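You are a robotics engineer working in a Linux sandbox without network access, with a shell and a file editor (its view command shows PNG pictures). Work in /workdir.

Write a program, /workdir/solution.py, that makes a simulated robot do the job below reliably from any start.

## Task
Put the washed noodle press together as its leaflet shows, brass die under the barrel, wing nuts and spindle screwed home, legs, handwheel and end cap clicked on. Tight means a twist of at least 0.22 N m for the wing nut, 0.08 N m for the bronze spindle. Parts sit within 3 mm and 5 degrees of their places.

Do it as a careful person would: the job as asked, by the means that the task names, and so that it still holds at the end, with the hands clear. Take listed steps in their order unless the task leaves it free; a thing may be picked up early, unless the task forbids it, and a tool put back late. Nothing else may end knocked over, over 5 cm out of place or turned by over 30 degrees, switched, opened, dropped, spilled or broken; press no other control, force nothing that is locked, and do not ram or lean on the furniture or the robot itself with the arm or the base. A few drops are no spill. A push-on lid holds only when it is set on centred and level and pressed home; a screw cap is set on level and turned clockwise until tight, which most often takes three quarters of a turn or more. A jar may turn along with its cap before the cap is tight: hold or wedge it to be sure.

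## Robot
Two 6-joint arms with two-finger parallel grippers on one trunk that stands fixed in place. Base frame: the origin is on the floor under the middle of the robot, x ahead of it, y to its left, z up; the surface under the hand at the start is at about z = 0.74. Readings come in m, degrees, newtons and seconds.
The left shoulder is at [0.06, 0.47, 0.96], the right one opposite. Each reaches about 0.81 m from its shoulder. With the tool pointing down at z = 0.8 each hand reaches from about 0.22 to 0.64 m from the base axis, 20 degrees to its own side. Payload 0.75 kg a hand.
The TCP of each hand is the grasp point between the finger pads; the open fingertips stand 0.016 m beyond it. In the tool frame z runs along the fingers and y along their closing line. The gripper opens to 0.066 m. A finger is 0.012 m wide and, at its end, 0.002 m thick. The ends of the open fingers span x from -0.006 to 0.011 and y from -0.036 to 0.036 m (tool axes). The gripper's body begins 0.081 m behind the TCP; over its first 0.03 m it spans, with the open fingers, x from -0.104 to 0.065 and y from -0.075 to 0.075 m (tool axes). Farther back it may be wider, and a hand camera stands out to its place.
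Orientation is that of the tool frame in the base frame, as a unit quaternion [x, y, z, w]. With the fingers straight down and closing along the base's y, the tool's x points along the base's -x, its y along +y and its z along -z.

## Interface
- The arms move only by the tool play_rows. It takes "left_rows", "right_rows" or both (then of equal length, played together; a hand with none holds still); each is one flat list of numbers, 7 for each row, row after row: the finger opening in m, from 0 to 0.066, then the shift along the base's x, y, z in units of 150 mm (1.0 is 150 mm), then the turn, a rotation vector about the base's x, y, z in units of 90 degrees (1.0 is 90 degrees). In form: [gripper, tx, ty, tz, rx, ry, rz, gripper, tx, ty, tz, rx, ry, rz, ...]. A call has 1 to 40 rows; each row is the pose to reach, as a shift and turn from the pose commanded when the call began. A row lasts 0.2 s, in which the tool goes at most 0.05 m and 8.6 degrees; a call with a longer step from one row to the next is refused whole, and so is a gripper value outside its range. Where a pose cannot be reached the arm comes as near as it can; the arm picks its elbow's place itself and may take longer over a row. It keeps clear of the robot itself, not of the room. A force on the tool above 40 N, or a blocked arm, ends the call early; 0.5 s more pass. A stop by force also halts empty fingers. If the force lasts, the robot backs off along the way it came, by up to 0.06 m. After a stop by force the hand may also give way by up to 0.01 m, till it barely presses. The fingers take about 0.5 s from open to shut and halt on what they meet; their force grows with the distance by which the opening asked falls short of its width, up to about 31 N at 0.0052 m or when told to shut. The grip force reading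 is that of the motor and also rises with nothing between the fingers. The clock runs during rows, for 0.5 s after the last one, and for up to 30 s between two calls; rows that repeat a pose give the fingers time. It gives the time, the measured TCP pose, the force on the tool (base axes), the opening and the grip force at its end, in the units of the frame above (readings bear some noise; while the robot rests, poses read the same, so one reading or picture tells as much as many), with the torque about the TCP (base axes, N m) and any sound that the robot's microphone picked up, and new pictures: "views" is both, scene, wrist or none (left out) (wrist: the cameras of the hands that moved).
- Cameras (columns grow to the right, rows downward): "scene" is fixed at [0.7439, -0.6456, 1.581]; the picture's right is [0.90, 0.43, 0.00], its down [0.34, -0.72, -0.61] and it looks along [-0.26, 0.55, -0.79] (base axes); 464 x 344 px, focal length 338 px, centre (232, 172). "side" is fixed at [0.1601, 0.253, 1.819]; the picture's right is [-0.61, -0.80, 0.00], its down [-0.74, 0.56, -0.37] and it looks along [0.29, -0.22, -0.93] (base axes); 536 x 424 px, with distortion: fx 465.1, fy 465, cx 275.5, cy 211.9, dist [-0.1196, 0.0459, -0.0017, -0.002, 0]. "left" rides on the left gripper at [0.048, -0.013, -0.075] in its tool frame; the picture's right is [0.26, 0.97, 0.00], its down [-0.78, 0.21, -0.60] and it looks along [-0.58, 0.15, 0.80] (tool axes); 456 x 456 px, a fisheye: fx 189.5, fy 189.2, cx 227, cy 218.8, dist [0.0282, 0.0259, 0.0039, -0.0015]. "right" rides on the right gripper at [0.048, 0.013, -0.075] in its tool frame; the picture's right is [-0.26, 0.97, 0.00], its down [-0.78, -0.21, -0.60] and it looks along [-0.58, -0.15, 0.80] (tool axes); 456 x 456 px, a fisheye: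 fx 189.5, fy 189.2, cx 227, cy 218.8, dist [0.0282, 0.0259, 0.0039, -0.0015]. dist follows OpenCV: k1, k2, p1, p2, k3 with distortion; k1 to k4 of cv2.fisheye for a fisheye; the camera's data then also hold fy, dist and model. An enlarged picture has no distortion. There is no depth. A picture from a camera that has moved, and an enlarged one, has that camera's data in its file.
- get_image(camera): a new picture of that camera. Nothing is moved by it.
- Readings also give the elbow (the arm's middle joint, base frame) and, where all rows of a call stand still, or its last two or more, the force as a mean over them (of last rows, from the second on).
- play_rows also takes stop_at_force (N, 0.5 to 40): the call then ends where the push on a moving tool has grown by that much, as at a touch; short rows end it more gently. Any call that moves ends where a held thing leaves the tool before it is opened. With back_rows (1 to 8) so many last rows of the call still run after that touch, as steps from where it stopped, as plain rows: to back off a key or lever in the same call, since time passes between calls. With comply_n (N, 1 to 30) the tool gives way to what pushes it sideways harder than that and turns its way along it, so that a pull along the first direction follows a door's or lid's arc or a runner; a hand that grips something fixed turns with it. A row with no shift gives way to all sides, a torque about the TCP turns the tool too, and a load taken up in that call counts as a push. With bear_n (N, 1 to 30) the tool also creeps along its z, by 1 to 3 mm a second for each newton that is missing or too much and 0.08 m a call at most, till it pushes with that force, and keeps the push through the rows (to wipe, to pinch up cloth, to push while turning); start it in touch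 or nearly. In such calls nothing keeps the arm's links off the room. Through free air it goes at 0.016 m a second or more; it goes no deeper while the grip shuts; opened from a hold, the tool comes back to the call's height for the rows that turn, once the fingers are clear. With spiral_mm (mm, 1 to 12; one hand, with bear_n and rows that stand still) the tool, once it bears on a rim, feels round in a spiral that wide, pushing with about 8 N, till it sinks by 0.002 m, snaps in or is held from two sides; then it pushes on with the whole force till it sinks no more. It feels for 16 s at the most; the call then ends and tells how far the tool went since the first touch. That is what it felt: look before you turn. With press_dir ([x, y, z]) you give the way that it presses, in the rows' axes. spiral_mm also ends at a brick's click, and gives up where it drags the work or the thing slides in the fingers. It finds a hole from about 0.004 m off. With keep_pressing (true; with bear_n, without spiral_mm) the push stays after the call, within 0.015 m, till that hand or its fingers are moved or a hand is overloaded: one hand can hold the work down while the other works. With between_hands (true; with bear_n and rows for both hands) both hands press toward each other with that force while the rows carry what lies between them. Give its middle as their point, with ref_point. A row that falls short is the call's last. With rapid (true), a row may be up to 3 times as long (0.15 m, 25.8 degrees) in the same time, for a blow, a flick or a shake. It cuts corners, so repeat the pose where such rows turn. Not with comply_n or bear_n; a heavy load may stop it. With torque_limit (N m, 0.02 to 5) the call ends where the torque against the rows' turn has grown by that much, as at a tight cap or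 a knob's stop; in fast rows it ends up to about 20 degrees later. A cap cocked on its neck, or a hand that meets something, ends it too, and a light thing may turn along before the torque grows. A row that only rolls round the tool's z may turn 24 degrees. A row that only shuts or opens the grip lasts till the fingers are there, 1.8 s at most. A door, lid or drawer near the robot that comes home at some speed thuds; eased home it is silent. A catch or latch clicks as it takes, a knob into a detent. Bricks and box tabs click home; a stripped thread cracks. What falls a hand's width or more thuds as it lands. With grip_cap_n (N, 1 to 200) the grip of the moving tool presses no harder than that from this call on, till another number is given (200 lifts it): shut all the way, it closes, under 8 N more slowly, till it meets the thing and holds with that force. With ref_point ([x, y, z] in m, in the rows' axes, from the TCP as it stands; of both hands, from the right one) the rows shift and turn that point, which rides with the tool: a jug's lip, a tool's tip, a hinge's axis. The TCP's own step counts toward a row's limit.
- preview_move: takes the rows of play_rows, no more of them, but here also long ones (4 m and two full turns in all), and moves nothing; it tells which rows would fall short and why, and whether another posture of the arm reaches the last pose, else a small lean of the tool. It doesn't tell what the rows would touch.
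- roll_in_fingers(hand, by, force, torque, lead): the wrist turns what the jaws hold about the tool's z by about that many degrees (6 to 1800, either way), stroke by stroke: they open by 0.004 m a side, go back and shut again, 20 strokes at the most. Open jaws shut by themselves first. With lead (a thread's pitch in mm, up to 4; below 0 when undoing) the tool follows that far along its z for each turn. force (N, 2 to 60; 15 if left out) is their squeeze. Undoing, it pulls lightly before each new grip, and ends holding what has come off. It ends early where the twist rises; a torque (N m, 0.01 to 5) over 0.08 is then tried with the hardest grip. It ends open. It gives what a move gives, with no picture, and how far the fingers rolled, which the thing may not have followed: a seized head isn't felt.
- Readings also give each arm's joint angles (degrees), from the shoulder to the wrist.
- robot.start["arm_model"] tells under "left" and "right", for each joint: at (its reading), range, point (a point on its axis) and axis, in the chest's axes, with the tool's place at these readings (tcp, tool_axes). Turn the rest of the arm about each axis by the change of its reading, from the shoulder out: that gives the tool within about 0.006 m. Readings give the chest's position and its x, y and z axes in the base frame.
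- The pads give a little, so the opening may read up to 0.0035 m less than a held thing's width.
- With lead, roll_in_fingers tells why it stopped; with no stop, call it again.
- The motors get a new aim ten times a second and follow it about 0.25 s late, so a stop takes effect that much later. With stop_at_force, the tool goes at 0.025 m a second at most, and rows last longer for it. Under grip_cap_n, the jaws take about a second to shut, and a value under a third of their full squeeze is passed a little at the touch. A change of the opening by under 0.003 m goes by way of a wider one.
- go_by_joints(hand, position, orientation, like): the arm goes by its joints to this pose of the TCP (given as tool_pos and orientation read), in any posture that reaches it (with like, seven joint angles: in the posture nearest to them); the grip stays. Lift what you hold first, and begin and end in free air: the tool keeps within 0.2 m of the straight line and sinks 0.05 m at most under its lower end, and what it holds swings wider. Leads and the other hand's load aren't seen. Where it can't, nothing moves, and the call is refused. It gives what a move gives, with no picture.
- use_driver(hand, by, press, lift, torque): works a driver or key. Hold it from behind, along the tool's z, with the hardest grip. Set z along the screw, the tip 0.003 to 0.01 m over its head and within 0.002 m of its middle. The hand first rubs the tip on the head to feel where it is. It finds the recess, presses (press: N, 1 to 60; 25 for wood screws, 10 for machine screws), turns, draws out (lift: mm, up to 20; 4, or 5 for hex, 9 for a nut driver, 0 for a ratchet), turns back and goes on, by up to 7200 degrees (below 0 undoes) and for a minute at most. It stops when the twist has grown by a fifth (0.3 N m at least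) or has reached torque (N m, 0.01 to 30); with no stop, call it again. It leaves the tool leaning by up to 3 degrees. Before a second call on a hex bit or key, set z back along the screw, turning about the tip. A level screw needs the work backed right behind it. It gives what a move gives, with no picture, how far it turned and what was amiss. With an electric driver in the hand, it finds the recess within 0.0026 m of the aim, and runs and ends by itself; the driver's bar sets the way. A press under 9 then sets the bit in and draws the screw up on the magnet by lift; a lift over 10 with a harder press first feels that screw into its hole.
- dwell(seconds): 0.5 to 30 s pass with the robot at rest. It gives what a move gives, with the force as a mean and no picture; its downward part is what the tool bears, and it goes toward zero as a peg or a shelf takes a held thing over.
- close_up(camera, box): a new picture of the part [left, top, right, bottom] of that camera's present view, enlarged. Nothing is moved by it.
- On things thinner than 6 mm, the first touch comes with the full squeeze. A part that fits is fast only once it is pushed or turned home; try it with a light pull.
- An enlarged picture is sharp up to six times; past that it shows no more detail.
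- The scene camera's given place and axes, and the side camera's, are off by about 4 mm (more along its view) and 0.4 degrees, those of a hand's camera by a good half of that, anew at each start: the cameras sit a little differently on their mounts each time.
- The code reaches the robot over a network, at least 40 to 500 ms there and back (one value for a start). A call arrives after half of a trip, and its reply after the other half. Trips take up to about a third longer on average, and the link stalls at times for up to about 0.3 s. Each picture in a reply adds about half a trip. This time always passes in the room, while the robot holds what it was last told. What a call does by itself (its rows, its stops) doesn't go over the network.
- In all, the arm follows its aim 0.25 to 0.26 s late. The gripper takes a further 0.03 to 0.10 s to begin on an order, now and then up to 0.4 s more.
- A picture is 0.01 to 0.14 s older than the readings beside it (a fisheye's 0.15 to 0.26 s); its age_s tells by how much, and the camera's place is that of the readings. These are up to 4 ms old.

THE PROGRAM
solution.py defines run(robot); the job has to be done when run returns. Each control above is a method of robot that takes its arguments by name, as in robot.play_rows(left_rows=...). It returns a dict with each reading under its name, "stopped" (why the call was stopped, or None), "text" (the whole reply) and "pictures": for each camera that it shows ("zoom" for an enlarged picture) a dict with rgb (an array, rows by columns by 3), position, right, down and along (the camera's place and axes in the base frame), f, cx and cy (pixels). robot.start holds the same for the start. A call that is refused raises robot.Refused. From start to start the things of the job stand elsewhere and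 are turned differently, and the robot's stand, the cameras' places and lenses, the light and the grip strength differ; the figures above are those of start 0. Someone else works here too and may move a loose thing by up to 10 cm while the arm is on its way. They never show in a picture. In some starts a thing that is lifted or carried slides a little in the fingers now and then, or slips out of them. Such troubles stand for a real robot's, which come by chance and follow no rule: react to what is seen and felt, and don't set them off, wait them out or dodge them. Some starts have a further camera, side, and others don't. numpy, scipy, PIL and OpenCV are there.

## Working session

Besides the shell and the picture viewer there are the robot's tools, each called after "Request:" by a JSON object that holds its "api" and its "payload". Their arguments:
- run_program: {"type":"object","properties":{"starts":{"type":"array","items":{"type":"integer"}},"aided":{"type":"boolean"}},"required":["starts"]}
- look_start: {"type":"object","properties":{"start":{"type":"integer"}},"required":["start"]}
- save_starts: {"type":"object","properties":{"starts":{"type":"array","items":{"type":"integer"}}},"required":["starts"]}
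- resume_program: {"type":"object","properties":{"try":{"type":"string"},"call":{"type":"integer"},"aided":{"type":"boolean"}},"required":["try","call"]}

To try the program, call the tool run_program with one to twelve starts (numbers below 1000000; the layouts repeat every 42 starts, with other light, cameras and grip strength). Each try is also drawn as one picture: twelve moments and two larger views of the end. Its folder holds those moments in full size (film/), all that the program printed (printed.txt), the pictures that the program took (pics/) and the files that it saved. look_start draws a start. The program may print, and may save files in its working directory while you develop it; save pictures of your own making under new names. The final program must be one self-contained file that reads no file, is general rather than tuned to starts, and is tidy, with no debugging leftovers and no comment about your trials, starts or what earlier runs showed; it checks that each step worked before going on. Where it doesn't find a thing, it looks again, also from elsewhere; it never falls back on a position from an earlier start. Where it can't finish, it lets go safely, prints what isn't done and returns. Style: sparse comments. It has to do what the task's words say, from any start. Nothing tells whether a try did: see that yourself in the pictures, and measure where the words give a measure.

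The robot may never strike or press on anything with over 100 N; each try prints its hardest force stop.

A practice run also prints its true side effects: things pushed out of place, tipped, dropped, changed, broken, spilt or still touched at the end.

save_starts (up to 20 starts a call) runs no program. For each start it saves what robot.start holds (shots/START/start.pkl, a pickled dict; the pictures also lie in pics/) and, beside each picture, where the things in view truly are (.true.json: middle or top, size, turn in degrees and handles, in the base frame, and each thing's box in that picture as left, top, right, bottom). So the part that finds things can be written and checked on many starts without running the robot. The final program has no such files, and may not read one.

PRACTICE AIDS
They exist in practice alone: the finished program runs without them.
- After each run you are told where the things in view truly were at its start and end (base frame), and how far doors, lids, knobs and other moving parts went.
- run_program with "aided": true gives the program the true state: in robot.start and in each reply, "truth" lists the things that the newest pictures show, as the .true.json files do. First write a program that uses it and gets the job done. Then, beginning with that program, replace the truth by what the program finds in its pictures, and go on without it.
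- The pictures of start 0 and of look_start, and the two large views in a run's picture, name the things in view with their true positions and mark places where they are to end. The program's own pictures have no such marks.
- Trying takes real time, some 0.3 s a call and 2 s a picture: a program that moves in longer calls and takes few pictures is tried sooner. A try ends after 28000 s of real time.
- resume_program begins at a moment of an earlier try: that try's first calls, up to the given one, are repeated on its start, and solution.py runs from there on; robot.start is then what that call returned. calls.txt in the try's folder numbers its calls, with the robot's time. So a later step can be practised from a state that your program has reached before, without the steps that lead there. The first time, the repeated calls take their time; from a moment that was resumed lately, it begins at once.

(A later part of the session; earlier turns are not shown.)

Request:
{"api": "run_program", "payload": {"starts": [0,1,2,3,5,7,9,12,14,15,17,18], "aided": true}}

```text
start 0: the program ran to its end; ended at 103 s after 67 calls; force stops 0; side effects: none; picture: runs/012_start0/film.png
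truly, at the start (base frame, m): green press base middle [0.539, -0.014, 0.756], turned 6.0 degrees; white catch dish middle [0.345, 0.292, 0.754], turned -90.0 degrees; press table middle [0.584, 0.266, 0.807], turned -90.0 degrees; brass die middle [0.332, 0.028, 0.749], turned -100.0 degrees; black die middle [0.368, -0.051, 0.749], turned -59.0 degrees; white die middle [0.319, -0.162, 0.749], turned 93.0 degrees; orange seal middle [0.306, 0.111, 0.752], turned -83.0 degrees; steel barrel middle [0.352, 0.195, 0.775], turned -85.0 degrees; cream piston middle [0.468, -0.157, 0.778], turned -93.0 degrees; blue barrel lid middle [0.498, -0.235, 0.748], turned -84.0 degrees; green yoke middle [0.617, -0.209, 0.747], turned -82.0 degrees; steel leg middle [0.385, 0.364, 0.775], turned 67.0 degrees; steel leg middle [0.492, 0.226, 0.775], turned -46.0 degrees; steel leg middle [0.466, 0.164, 0.775], turned -92.0 degrees; steel leg middle [0.389, 0.05, 0.775], turned 47.0 degrees; wing nut middle [0.332, -0.231, 0.749], turned -157.0 degrees
truly, at the end (base frame, m): green press base middle [0.539, -0.014, 0.756], turned 6.0 degrees; white catch dish middle [0.345, 0.292, 0.754], turned -90.0 degrees; press table middle [0.584, 0.266, 0.807], turned -90.0 degrees; brass die middle [0.332, 0.028, 0.749], turned -100.0 degrees; black die middle [0.368, -0.051, 0.749], turned -59.0 degrees; white die middle [0.319, -0.162, 0.749], turned 93.0 degrees; orange seal middle [0.306, 0.111, 0.752], turned -83.0 degrees; steel barrel middle [0.352, 0.195, 0.775], turned -85.0 degrees; cream piston middle [0.468, -0.157, 0.778], turned -93.0 degrees; blue barrel lid middle [0.498, -0.235, 0.748], turned -84.0 degrees; green yoke middle [0.617, -0.209, 0.747], turned -82.0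 degrees; steel leg middle [0.385, 0.364, 0.775], turned 67.0 degrees; steel leg middle [0.492, 0.226, 0.775], turned -46.0 degrees; steel leg middle [0.466, 0.164, 0.775], turned -92.0 degrees; steel leg middle [0.389, 0.05, 0.775], turned 47.0 degrees; wing nut middle [0.332, -0.231, 0.749], turned -157.0 degrees
{'scene': 7, 'side': 10}

start 1: the program ran to its end; ended at 77 s after 64 calls; force stops 0; side effects: none; picture: runs/012_start1/film.png
truly, at the start (base frame, m): green press base middle [0.526, 0.01, 0.756], turned 8.0 degrees; white catch dish middle [0.323, 0.328, 0.754], turned -86.0 degrees; press table middle [0.573, 0.251, 0.807], turned -83.0 degrees; brass die middle [0.37, 0.033, 0.749], turned -96.0 degrees; black die middle [0.305, -0.043, 0.749], turned 42.0 degrees; white die middle [0.369, -0.126, 0.749], turned -85.0 degrees; orange seal middle [0.295, 0.092, 0.752], turned -86.0 degrees; steel barrel middle [0.338, 0.197, 0.775], turned -114.0 degrees; cream piston middle [0.381, -0.252, 0.778], turned 23.0 degrees; blue barrel lid middle [0.471, -0.261, 0.748], turned -76.0 degrees; green yoke middle [0.563, -0.152, 0.747], turned -16.0 degrees; steel leg middle [0.46, 0.316, 0.775], turned -129.0 degrees; steel leg middle [0.414, 0.302, 0.775], turned -99.0 degrees; steel leg middle [0.459, 0.265, 0.775], turned -98.0 degrees; steel leg middle [0.467, 0.181, 0.775], turned 110.0 degrees; wing nut middle [0.333, -0.37, 0.749], turned 151.0 degrees
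truly, at the end (base frame, m): green press base middle [0.526, 0.01, 0.756], turned 8.0 degrees; white catch dish middle [0.323, 0.328, 0.754], turned -86.0 degrees; press table middle [0.573, 0.251, 0.807], turned -83.0 degrees; brass die middle [0.37, 0.033, 0.749], turned -96.0 degrees; black die middle [0.305, -0.043, 0.749], turned 42.0 degrees; white die middle [0.369, -0.126, 0.749], turned -85.0 degrees; orange seal middle [0.295, 0.092, 0.752], turned -86.0 degrees; steel barrel middle [0.338, 0.197, 0.775], turned -114.0 degrees; cream piston middle [0.381, -0.252, 0.778], turned 23.0 degrees; blue barrel lid middle [0.471, -0.261, 0.748], turned -76.0 degrees; green yoke middle [0.563, -0.152, 0.747], turned -16.0 degrees; steel leg middle [0.46, 0.316, 0.775], turned -129.0 degrees; steel leg middle [0.414, 0.302, 0.775], turned -99.0 degrees; steel leg middle [0.459, 0.265, 0.775], turned -98.0 degrees; steel leg middle [0.467, 0.181, 0.775], turned 110.0 degrees; wing nut middle [0.333, -0.37, 0.749], turned 151.0 degrees
{'scene': 7, 'side': 7}

start 2: the program ran to its end; ended at 99 s after 64 calls; force stops 0; side effects: none; picture: runs/012_start2/film.png
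truly, at the start (base frame, m): green press base middle [0.524, 0.028, 0.756], turned -94.0 degrees; white catch dish middle [0.36, 0.377, 0.754], turned 104.0 degrees; press table middle [0.53, 0.288, 0.807], turned -95.0 degrees; brass die middle [0.303, -0.131, 0.749], turned -155.0 degrees; black die middle [0.343, 0.016, 0.749], turned 101.0 degrees; white die middle [0.326, -0.064, 0.749], turned -1.0 degrees; orange seal middle [0.328, 0.122, 0.752], turned -115.0 degrees; steel barrel middle [0.319, 0.252, 0.775], turned -97.0 degrees; cream piston middle [0.409, -0.165, 0.778], turned 88.0 degrees; blue barrel lid middle [0.518, -0.178, 0.748], turned 174.0 degrees; green yoke middle [0.603, -0.216, 0.747], turned -93.0 degrees; steel leg middle [0.441, 0.376, 0.775], turned 1.0 degrees; steel leg middle [0.44, 0.322, 0.775], turned -90.0 degrees; steel leg middle [0.427, 0.167, 0.775], turned -89.0 degrees; steel leg middle [0.406, 0.22, 0.775], turned 60.0 degrees; wing nut middle [0.669, -0.157, 0.749], turned -91.0 degrees
truly, at the end (base frame, m): green press base middle [0.524, 0.028, 0.756], turned -94.0 degrees; white catch dish middle [0.36, 0.377, 0.754], turned 104.0 degrees; press table middle [0.53, 0.288, 0.807], turned -95.0 degrees; brass die middle [0.303, -0.131, 0.749], turned -155.0 degrees; black die middle [0.343, 0.016, 0.749], turned 101.0 degrees; white die middle [0.326, -0.064, 0.749], turned -1.0 degrees; orange seal middle [0.328, 0.122, 0.752], turned -115.0 degrees; steel barrel middle [0.319, 0.252, 0.775], turned -97.0 degrees; cream piston middle [0.409, -0.165, 0.778], turned 88.0 degrees; blue barrel lid middle [0.518, -0.178, 0.748], turned 174.0 degrees; green yoke middle [0.603, -0.216, 0.747], turned -93.0 degrees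; steel leg middle [0.441, 0.376, 0.775], turned 1.0 degrees; steel leg middle [0.44, 0.322, 0.775], turned -90.0 degrees; steel leg middle [0.427, 0.167, 0.775], turned -89.0 degrees; steel leg middle [0.406, 0.22, 0.775], turned 60.0 degrees; wing nut middle [0.669, -0.157, 0.749], turned -91.0 degrees
{'scene': 7, 'side': 7}

start 3: the program ran to its end; ended at 96 s after 67 calls; force stops 0; side effects: none; picture: runs/012_start3/film.png
truly, at the start (base frame, m): green press base middle [0.509, 0.003, 0.756], turned -88.0 degrees; white catch dish middle [0.332, 0.297, 0.754], turned -105.0 degrees; press table middle [0.565, 0.257, 0.807], turned 97.0 degrees; brass die middle [0.32, 0.035, 0.749], turned -111.0 degrees; black die middle [0.305, -0.087, 0.749], turned -107.0 degrees; white die middle [0.297, -0.171, 0.749], turned -166.0 degrees; orange seal middle [0.325, 0.112, 0.752], turned -90.0 degrees; steel barrel middle [0.362, 0.197, 0.775], turned -81.0 degrees; cream piston middle [0.508, -0.163, 0.778], turned -112.0 degrees; blue barrel lid middle [0.494, -0.255, 0.748], turned 178.0 degrees; green yoke middle [0.602, -0.224, 0.747], turned -87.0 degrees; steel leg middle [0.422, 0.351, 0.775], turned -157.0 degrees; steel leg middle [0.438, 0.251, 0.775], turned 62.0 degrees; steel leg middle [0.476, 0.208, 0.775], turned 92.0 degrees; steel leg middle [0.451, 0.153, 0.775], turned -103.0 degrees; wing nut middle [0.375, -0.241, 0.749], turned 146.0 degrees
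truly, at the end (base frame, m): green press base middle [0.509, 0.003, 0.756], turned -88.0 degrees; white catch dish middle [0.332, 0.297, 0.754], turned -105.0 degrees; press table middle [0.565, 0.257, 0.807], turned 97.0 degrees; brass die middle [0.32, 0.035, 0.749], turned -111.0 degrees; black die middle [0.305, -0.087, 0.749], turned -107.0 degrees; white die middle [0.297, -0.171, 0.749], turned -166.0 degrees; orange seal middle [0.325, 0.112, 0.752], turned -90.0 degrees; steel barrel middle [0.362, 0.197, 0.775], turned -81.0 degrees; cream piston middle [0.508, -0.163, 0.778], turned -112.0 degrees; blue barrel lid middle [0.494, -0.255, 0.748], turned 178.0 degrees; green yoke middle [0.602, -0.224, 0.747], turned -87.0 degrees; steel leg middle [0.422, 0.351, 0.775], turned -157.0 degrees; steel leg middle [0.438, 0.251, 0.775], turned 62.0 degrees; steel leg middle [0.476, 0.208, 0.775], turned 92.0 degrees; steel leg middle [0.451, 0.153, 0.775], turned -103.0 degrees; wing nut middle [0.375, -0.241, 0.749], turned 146.0 degrees
{'scene': 10, 'side': 7}

start 5: the program ran to its end; ended at 86 s after 67 calls; force stops 0; side effects: none; picture: runs/012_start5/film.png
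truly, at the start (base frame, m): green press base middle [0.531, 0.041, 0.756], turned -14.0 degrees; white catch dish middle [0.353, 0.364, 0.754], turned -7.0 degrees; press table middle [0.56, 0.266, 0.807], turned -100.0 degrees; brass die middle [0.345, 0.046, 0.749], turned -117.0 degrees; black die middle [0.308, -0.178, 0.749], turned 7.0 degrees; white die middle [0.328, -0.331, 0.749], turned -75.0 degrees; orange seal middle [0.302, 0.136, 0.752], turned -76.0 degrees; steel barrel middle [0.406, 0.252, 0.775], turned -77.0 degrees; cream piston middle [0.398, -0.153, 0.778], turned 105.0 degrees; blue barrel lid middle [0.345, -0.05, 0.748], turned 156.0 degrees; green yoke middle [0.619, -0.174, 0.747], turned -60.0 degrees; steel leg middle [0.541, 0.405, 0.775], turned 143.0 degrees; steel leg middle [0.456, 0.316, 0.775], turned -92.0 degrees; steel leg middle [0.321, 0.276, 0.775], turned 5.0 degrees; steel leg middle [0.411, 0.181, 0.775], turned 136.0 degrees; wing nut middle [0.684, -0.309, 0.749], turned 105.0 degrees
truly, at the end (base frame, m): green press base middle [0.531, 0.041, 0.756], turned -14.0 degrees; white catch dish middle [0.353, 0.364, 0.754], turned -7.0 degrees; press table middle [0.56, 0.266, 0.807], turned -100.0 degrees; brass die middle [0.345, 0.046, 0.749], turned -117.0 degrees; black die middle [0.308, -0.178, 0.749], turned 7.0 degrees; white die middle [0.328, -0.331, 0.749], turned -75.0 degrees; orange seal middle [0.302, 0.136, 0.752], turned -76.0 degrees; steel barrel middle [0.406, 0.252, 0.775], turned -77.0 degrees; cream piston middle [0.398, -0.153, 0.778], turned 105.0 degrees; blue barrel lid middle [0.345, -0.05, 0.748], turned 156.0 degrees; green yoke middle [0.619, -0.174, 0.747], turned -60.0 degrees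; steel leg middle [0.541, 0.405, 0.775], turned 143.0 degrees; steel leg middle [0.456, 0.316, 0.775], turned -92.0 degrees; steel leg middle [0.321, 0.276, 0.775], turned 5.0 degrees; steel leg middle [0.411, 0.181, 0.775], turned 136.0 degrees; wing nut middle [0.684, -0.309, 0.749], turned 105.0 degrees
{'scene': 10, 'side': 7}

start 7: the program ran to its end; ended at 82 s after 65 calls; force stops 0; side effects: none; picture: runs/012_start7/film.png
truly, at the start (base frame, m): green press base middle [0.516, -0.012, 0.756], turned -2.0 degrees; white catch dish middle [0.332, 0.332, 0.754], turned -174.0 degrees; press table middle [0.576, 0.225, 0.807], turned 76.0 degrees; brass die middle [0.293, 0.02, 0.749], turned 172.0 degrees; black die middle [0.337, -0.262, 0.749], turned -138.0 degrees; white die middle [0.313, -0.127, 0.749], turned -64.0 degrees; orange seal middle [0.352, 0.098, 0.752], turned -86.0 degrees; steel barrel middle [0.323, 0.214, 0.775], turned -77.0 degrees; cream piston middle [0.609, -0.357, 0.778], turned 157.0 degrees; blue barrel lid middle [0.463, -0.223, 0.748], turned 87.0 degrees; green yoke middle [0.561, -0.202, 0.747], turned -117.0 degrees; steel leg middle [0.415, 0.367, 0.775], turned -108.0 degrees; steel leg middle [0.476, 0.277, 0.775], turned 73.0 degrees; steel leg middle [0.411, 0.241, 0.775], turned -92.0 degrees; steel leg middle [0.454, 0.192, 0.775], turned -49.0 degrees; wing nut middle [0.38, -0.188, 0.749], turned -93.0 degrees
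truly, at the end (base frame, m): green press base middle [0.516, -0.012, 0.756], turned -2.0 degrees; white catch dish middle [0.332, 0.332, 0.754], turned -174.0 degrees; press table middle [0.576, 0.225, 0.807], turned 76.0 degrees; brass die middle [0.293, 0.02, 0.749], turned 172.0 degrees; black die middle [0.337, -0.262, 0.749], turned -138.0 degrees; white die middle [0.313, -0.127, 0.749], turned -64.0 degrees; orange seal middle [0.352, 0.098, 0.752], turned -86.0 degrees; steel barrel middle [0.323, 0.214, 0.775], turned -77.0 degrees; cream piston middle [0.609, -0.357, 0.778], turned 157.0 degrees; blue barrel lid middle [0.463, -0.223, 0.748], turned 87.0 degrees; green yoke middle [0.561, -0.202, 0.747], turned -117.0 degrees; steel leg middle [0.415, 0.367, 0.775], turned -108.0 degrees; steel leg middle [0.476, 0.277, 0.775], turned 73.0 degrees; steel leg middle [0.411, 0.241, 0.775], turned -92.0 degrees; steel leg middle [0.454, 0.192, 0.775], turned -49.0 degrees; wing nut middle [0.38, -0.188, 0.749], turned -93.0 degrees
{'scene': 10, 'side': 5}

start 9: the program ran to its end; ended at 112 s after 64 calls; force stops 0; side effects: none; picture: runs/012_start9/film.png
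truly, at the start (base frame, m): green press base middle [0.558, -0.051, 0.756], turned -179.0 degrees; white catch dish middle [0.457, 0.255, 0.754], turned -93.0 degrees; press table middle [0.62, 0.196, 0.807], turned -110.0 degrees; brass die middle [0.351, -0.013, 0.749], turned -60.0 degrees; black die middle [0.355, -0.09, 0.749], turned -165.0 degrees; white die middle [0.376, -0.247, 0.749], turned -51.0 degrees; orange seal middle [0.375, 0.062, 0.752], turned -90.0 degrees; steel barrel middle [0.378, 0.143, 0.775], turned -82.0 degrees; cream piston middle [0.485, -0.316, 0.778], turned 169.0 degrees; blue barrel lid middle [0.584, -0.232, 0.748], turned -106.0 degrees; green yoke middle [0.67, -0.247, 0.747], turned -92.0 degrees; steel leg middle [0.376, 0.311, 0.775], turned -115.0 degrees; steel leg middle [0.444, 0.159, 0.775], turned -79.0 degrees; steel leg middle [0.473, 0.07, 0.775], turned -123.0 degrees; steel leg middle [0.501, 0.123, 0.775], turned 66.0 degrees; wing nut middle [0.394, -0.315, 0.749], turned -137.0 degrees
truly, at the end (base frame, m): green press base middle [0.558, -0.051, 0.756], turned -179.0 degrees; white catch dish middle [0.457, 0.255, 0.754], turned -93.0 degrees; press table middle [0.62, 0.196, 0.807], turned -110.0 degrees; brass die middle [0.351, -0.013, 0.749], turned -60.0 degrees; black die middle [0.355, -0.09, 0.749], turned -165.0 degrees; white die middle [0.376, -0.247, 0.749], turned -51.0 degrees; orange seal middle [0.375, 0.062, 0.752], turned -90.0 degrees; steel barrel middle [0.378, 0.143, 0.775], turned -82.0 degrees; cream piston middle [0.485, -0.316, 0.778], turned 169.0 degrees; blue barrel lid middle [0.584, -0.232, 0.748], turned -106.0 degrees; green yoke middle [0.67, -0.247, 0.747],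 turned -92.0 degrees; steel leg middle [0.376, 0.311, 0.775], turned -115.0 degrees; steel leg middle [0.444, 0.159, 0.775], turned -79.0 degrees; steel leg middle [0.473, 0.07, 0.775], turned -123.0 degrees; steel leg middle [0.501, 0.123, 0.775], turned 66.0 degrees; wing nut middle [0.394, -0.315, 0.749], turned -137.0 degrees
{'scene': 7, 'side': 7}

start 12: the program ran to its end; ended at 76 s after 62 calls; force stops 0; side effects: none; picture: runs/012_start12/film.png
truly, at the start (base frame, m): green press base middle [0.499, -0.002, 0.756], turned -96.0 degrees; white catch dish middle [0.374, 0.307, 0.754], turned -66.0 degrees; press table middle [0.596, 0.256, 0.807], turned -87.0 degrees; brass die middle [0.312, 0.018, 0.749], turned -77.0 degrees; black die middle [0.349, -0.062, 0.749], turned -94.0 degrees; white die middle [0.313, -0.132, 0.749], turned -28.0 degrees; orange seal middle [0.297, 0.1, 0.752], turned -95.0 degrees; steel barrel middle [0.354, 0.204, 0.775], turned -90.0 degrees; cream piston middle [0.679, -0.299, 0.778], turned -62.0 degrees; blue barrel lid middle [0.516, -0.245, 0.748], turned -96.0 degrees; green yoke middle [0.598, -0.218, 0.747], turned -90.0 degrees; steel leg middle [0.509, 0.241, 0.775], turned 58.0 degrees; steel leg middle [0.492, 0.184, 0.775], turned -123.0 degrees; steel leg middle [0.295, 0.221, 0.775], turned 17.0 degrees; steel leg middle [0.385, 0.146, 0.775], turned -79.0 degrees; wing nut middle [0.491, -0.168, 0.749], turned -167.0 degrees
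truly, at the end (base frame, m): green press base middle [0.499, -0.002, 0.756], turned -96.0 degrees; white catch dish middle [0.374, 0.307, 0.754], turned -66.0 degrees; press table middle [0.596, 0.256, 0.807], turned -87.0 degrees; brass die middle [0.312, 0.018, 0.749], turned -77.0 degrees; black die middle [0.349, -0.062, 0.749], turned -94.0 degrees; white die middle [0.313, -0.132, 0.749], turned -28.0 degrees; orange seal middle [0.297, 0.1, 0.752], turned -95.0 degrees; steel barrel middle [0.354, 0.204, 0.775], turned -90.0 degrees; cream piston middle [0.679, -0.299, 0.778], turned -62.0 degrees; blue barrel lid middle [0.516, -0.245, 0.748], turned -96.0 degrees; green yoke middle [0.598, -0.218, 0.747], turned -90.0 degrees; steel leg middle [0.509, 0.241, 0.775], turned 58.0 degrees; steel leg middle [0.492, 0.184, 0.775], turned -123.0 degrees; steel leg middle [0.295, 0.221, 0.775], turned 17.0 degrees; steel leg middle [0.385, 0.146, 0.775], turned -79.0 degrees; wing nut middle [0.491, -0.168, 0.749], turned -167.0 degrees
{'scene': 7, 'side': 5}

start 14: the program ran to its end; ended at 111 s after 64 calls; force stops 0; side effects: none; picture: runs/012_start14/film.png
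truly, at the start (base frame, m): green press base middle [0.584, -0.016, 0.756], turned -97.0 degrees; white catch dish middle [0.406, 0.306, 0.754], turned 40.0 degrees; press table middle [0.619, 0.23, 0.807], turned -111.0 degrees; brass die middle [0.361, 0.032, 0.749], turned -97.0 degrees; black die middle [0.365, -0.062, 0.749], turned -54.0 degrees; white die middle [0.373, -0.147, 0.749], turned 159.0 degrees; orange seal middle [0.38, 0.114, 0.752], turned -90.0 degrees; steel barrel middle [0.377, 0.194, 0.775], turned -79.0 degrees; cream piston middle [0.464, -0.191, 0.778], turned -175.0 degrees; blue barrel lid middle [0.563, -0.189, 0.748], turned -129.0 degrees; green yoke middle [0.646, -0.232, 0.747], turned -92.0 degrees; steel leg middle [0.502, 0.318, 0.775], turned -38.0 degrees; steel leg middle [0.506, 0.266, 0.775], turned -71.0 degrees; steel leg middle [0.499, 0.197, 0.775], turned 56.0 degrees; steel leg middle [0.441, 0.113, 0.775], turned 122.0 degrees; wing nut middle [0.508, -0.418, 0.749], turned 134.0 degrees
truly, at the end (base frame, m): green press base middle [0.584, -0.016, 0.756], turned -97.0 degrees; white catch dish middle [0.406, 0.306, 0.754], turned 40.0 degrees; press table middle [0.619, 0.23, 0.807], turned -111.0 degrees; brass die middle [0.361, 0.032, 0.749], turned -97.0 degrees; black die middle [0.365, -0.062, 0.749], turned -54.0 degrees; white die middle [0.373, -0.147, 0.749], turned 159.0 degrees; orange seal middle [0.38, 0.114, 0.752], turned -90.0 degrees; steel barrel middle [0.377, 0.194, 0.775], turned -79.0 degrees; cream piston middle [0.464, -0.191, 0.778], turned -175.0 degrees; blue barrel lid middle [0.563, -0.189, 0.748], turned -129.0 degrees; green yoke middle [0.646, -0.232, 0.747], turned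 -92.0 degrees; steel leg middle [0.502, 0.318, 0.775], turned -38.0 degrees; steel leg middle [0.506, 0.266, 0.775], turned -71.0 degrees; steel leg middle [0.499, 0.197, 0.775], turned 56.0 degrees; steel leg middle [0.441, 0.113, 0.775], turned 122.0 degrees; wing nut middle [0.508, -0.418, 0.749], turned 134.0 degrees
{'scene': 7, 'side': 7}

start 15: the program ran to its end; ended at 83 s after 64 calls; force stops 0; side effects: none; picture: runs/012_start15/film.png
truly, at the start (base frame, m): green press base middle [0.469, 0.113, 0.756], turned -94.0 degrees; white catch dish middle [0.347, 0.425, 0.754], turned -103.0 degrees; press table middle [0.57, 0.36, 0.807], turned -91.0 degrees; brass die middle [0.292, 0.081, 0.749], turned -92.0 degrees; black die middle [0.327, -0.153, 0.749], turned -159.0 degrees; white die middle [0.303, -0.058, 0.749], turned 63.0 degrees; orange seal middle [0.32, 0.159, 0.752], turned -90.0 degrees; steel barrel middle [0.343, 0.296, 0.775], turned -106.0 degrees; cream piston middle [0.442, -0.154, 0.778], turned -88.0 degrees; blue barrel lid middle [0.502, -0.069, 0.748], turned 13.0 degrees; green yoke middle [0.611, -0.132, 0.747], turned -87.0 degrees; steel leg middle [0.443, 0.438, 0.775], turned -57.0 degrees; steel leg middle [0.48, 0.313, 0.775], turned -88.0 degrees; steel leg middle [0.457, 0.374, 0.775], turned 135.0 degrees; steel leg middle [0.438, 0.323, 0.775], turned 37.0 degrees; wing nut middle [0.312, -0.286, 0.749], turned -117.0 degrees
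truly, at the end (base frame, m): green press base middle [0.469, 0.113, 0.756], turned -94.0 degrees; white catch dish middle [0.347, 0.425, 0.754], turned -103.0 degrees; press table middle [0.57, 0.36, 0.807], turned -91.0 degrees; brass die middle [0.292, 0.081, 0.749], turned -92.0 degrees; black die middle [0.327, -0.153, 0.749], turned -159.0 degrees; white die middle [0.303, -0.058, 0.749], turned 63.0 degrees; orange seal middle [0.32, 0.159, 0.752], turned -90.0 degrees; steel barrel middle [0.343, 0.296, 0.775], turned -106.0 degrees; cream piston middle [0.442, -0.154, 0.778], turned -88.0 degrees; blue barrel lid middle [0.502, -0.069, 0.748], turned 13.0 degrees; green yoke middle [0.611, -0.132, 0.747], turned -87.0 degrees; steel leg middle [0.443, 0.438, 0.775], turned -57.0 degrees; steel leg middle [0.48, 0.313, 0.775], turned -88.0 degrees; steel leg middle [0.457, 0.374, 0.775], turned 135.0 degrees; steel leg middle [0.438, 0.323, 0.775], turned 37.0 degrees; wing nut middle [0.312, -0.286, 0.749], turned -117.0 degrees
{'scene': 7, 'side': 7}

start 17: the program ran to its end; ended at 87 s after 67 calls; force stops 0; side effects: none; picture: runs/012_start17/film.png
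truly, at the start (base frame, m): green press base middle [0.495, -0.008, 0.756], turned -90.0 degrees; white catch dish middle [0.344, 0.304, 0.754], turned -74.0 degrees; press table middle [0.574, 0.267, 0.807], turned -90.0 degrees; brass die middle [0.289, 0.012, 0.749], turned -88.0 degrees; black die middle [0.357, 0.008, 0.749], turned 6.0 degrees; white die middle [0.635, -0.081, 0.749], turned 89.0 degrees; orange seal middle [0.338, 0.089, 0.752], turned -84.0 degrees; steel barrel middle [0.31, 0.203, 0.775], turned -94.0 degrees; cream piston middle [0.518, -0.197, 0.778], turned -118.0 degrees; blue barrel lid middle [0.384, -0.258, 0.748], turned -113.0 degrees; green yoke middle [0.652, -0.318, 0.747], turned -61.0 degrees; steel leg middle [0.483, 0.34, 0.775], turned -66.0 degrees; steel leg middle [0.443, 0.29, 0.775], turned -74.0 degrees; steel leg middle [0.44, 0.246, 0.775], turned -64.0 degrees; steel leg middle [0.484, 0.151, 0.775], turned 153.0 degrees; wing nut middle [0.357, -0.166, 0.749], turned -64.0 degrees
truly, at the end (base frame, m): green press base middle [0.495, -0.008, 0.756], turned -90.0 degrees; white catch dish middle [0.344, 0.304, 0.754], turned -74.0 degrees; press table middle [0.574, 0.267, 0.807], turned -90.0 degrees; brass die middle [0.289, 0.012, 0.749], turned -88.0 degrees; black die middle [0.357, 0.008, 0.749], turned 6.0 degrees; white die middle [0.635, -0.081, 0.749], turned 89.0 degrees; orange seal middle [0.338, 0.089, 0.752], turned -84.0 degrees; steel barrel middle [0.31, 0.203, 0.775], turned -94.0 degrees; cream piston middle [0.518, -0.197, 0.778], turned -118.0 degrees; blue barrel lid middle [0.384, -0.258, 0.748], turned -113.0 degrees; green yoke middle [0.652, -0.318, 0.747], turned -61.0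 degrees; steel leg middle [0.483, 0.34, 0.775], turned -66.0 degrees; steel leg middle [0.443, 0.29, 0.775], turned -74.0 degrees; steel leg middle [0.44, 0.246, 0.775], turned -64.0 degrees; steel leg middle [0.484, 0.151, 0.775], turned 153.0 degrees; wing nut middle [0.357, -0.166, 0.749], turned -64.0 degrees
{'scene': 10, 'side': 7}

start 18: the program ran to its end; ended at 84 s after 62 calls; force stops 0; side effects: none; picture: runs/012_start18/film.png
truly, at the start (base frame, m): green press base middle [0.481, -0.004, 0.756], turned -5.0 degrees; white catch dish middle [0.344, 0.284, 0.754], turned -113.0 degrees; press table middle [0.656, 0.318, 0.807], turned 177.0 degrees; brass die middle [0.306, -0.074, 0.749], turned -108.0 degrees; black die middle [0.306, 0.043, 0.749], turned 155.0 degrees; white die middle [0.327, -0.183, 0.749], turned -154.0 degrees; orange seal middle [0.314, 0.131, 0.752], turned -99.0 degrees; steel barrel middle [0.614, 0.172, 0.775], turned -16.0 degrees; cream piston middle [0.321, -0.283, 0.778], turned -7.0 degrees; blue barrel lid middle [0.473, -0.177, 0.748], turned -40.0 degrees; green yoke middle [0.572, -0.212, 0.747], turned -86.0 degrees; steel leg middle [0.494, 0.358, 0.775], turned -120.0 degrees; steel leg middle [0.472, 0.276, 0.775], turned -126.0 degrees; steel leg middle [0.407, 0.121, 0.775], turned -62.0 degrees; steel leg middle [0.501, 0.117, 0.775], turned -88.0 degrees; wing nut middle [0.635, -0.18, 0.749], turned 75.0 degrees
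truly, at the end (base frame, m): green press base middle [0.481, -0.004, 0.756], turned -5.0 degrees; white catch dish middle [0.344, 0.284, 0.754], turned -113.0 degrees; press table middle [0.656, 0.318, 0.807], turned 177.0 degrees; brass die middle [0.306, -0.074, 0.749], turned -108.0 degrees; black die middle [0.306, 0.043, 0.749], turned 155.0 degrees; white die middle [0.327, -0.183, 0.749], turned -154.0 degrees; orange seal middle [0.314, 0.131, 0.752], turned -99.0 degrees; steel barrel middle [0.614, 0.172, 0.775], turned -16.0 degrees; cream piston middle [0.321, -0.283, 0.778], turned -7.0 degrees; blue barrel lid middle [0.473, -0.177, 0.748], turned -40.0 degrees; green yoke middle [0.572, -0.212, 0.747], turned -86.0 degrees; steel leg middle [0.494, 0.358, 0.775], turned -120.0 degrees; steel leg middle [0.472, 0.276, 0.775], turned -126.0 degrees; steel leg middle [0.407, 0.121, 0.775], turned -62.0 degrees; steel leg middle [0.501, 0.117, 0.775], turned -88.0 degrees; wing nut middle [0.635, -0.18, 0.749], turned 75.0 degrees
{'scene': 7, 'side': 5}
```

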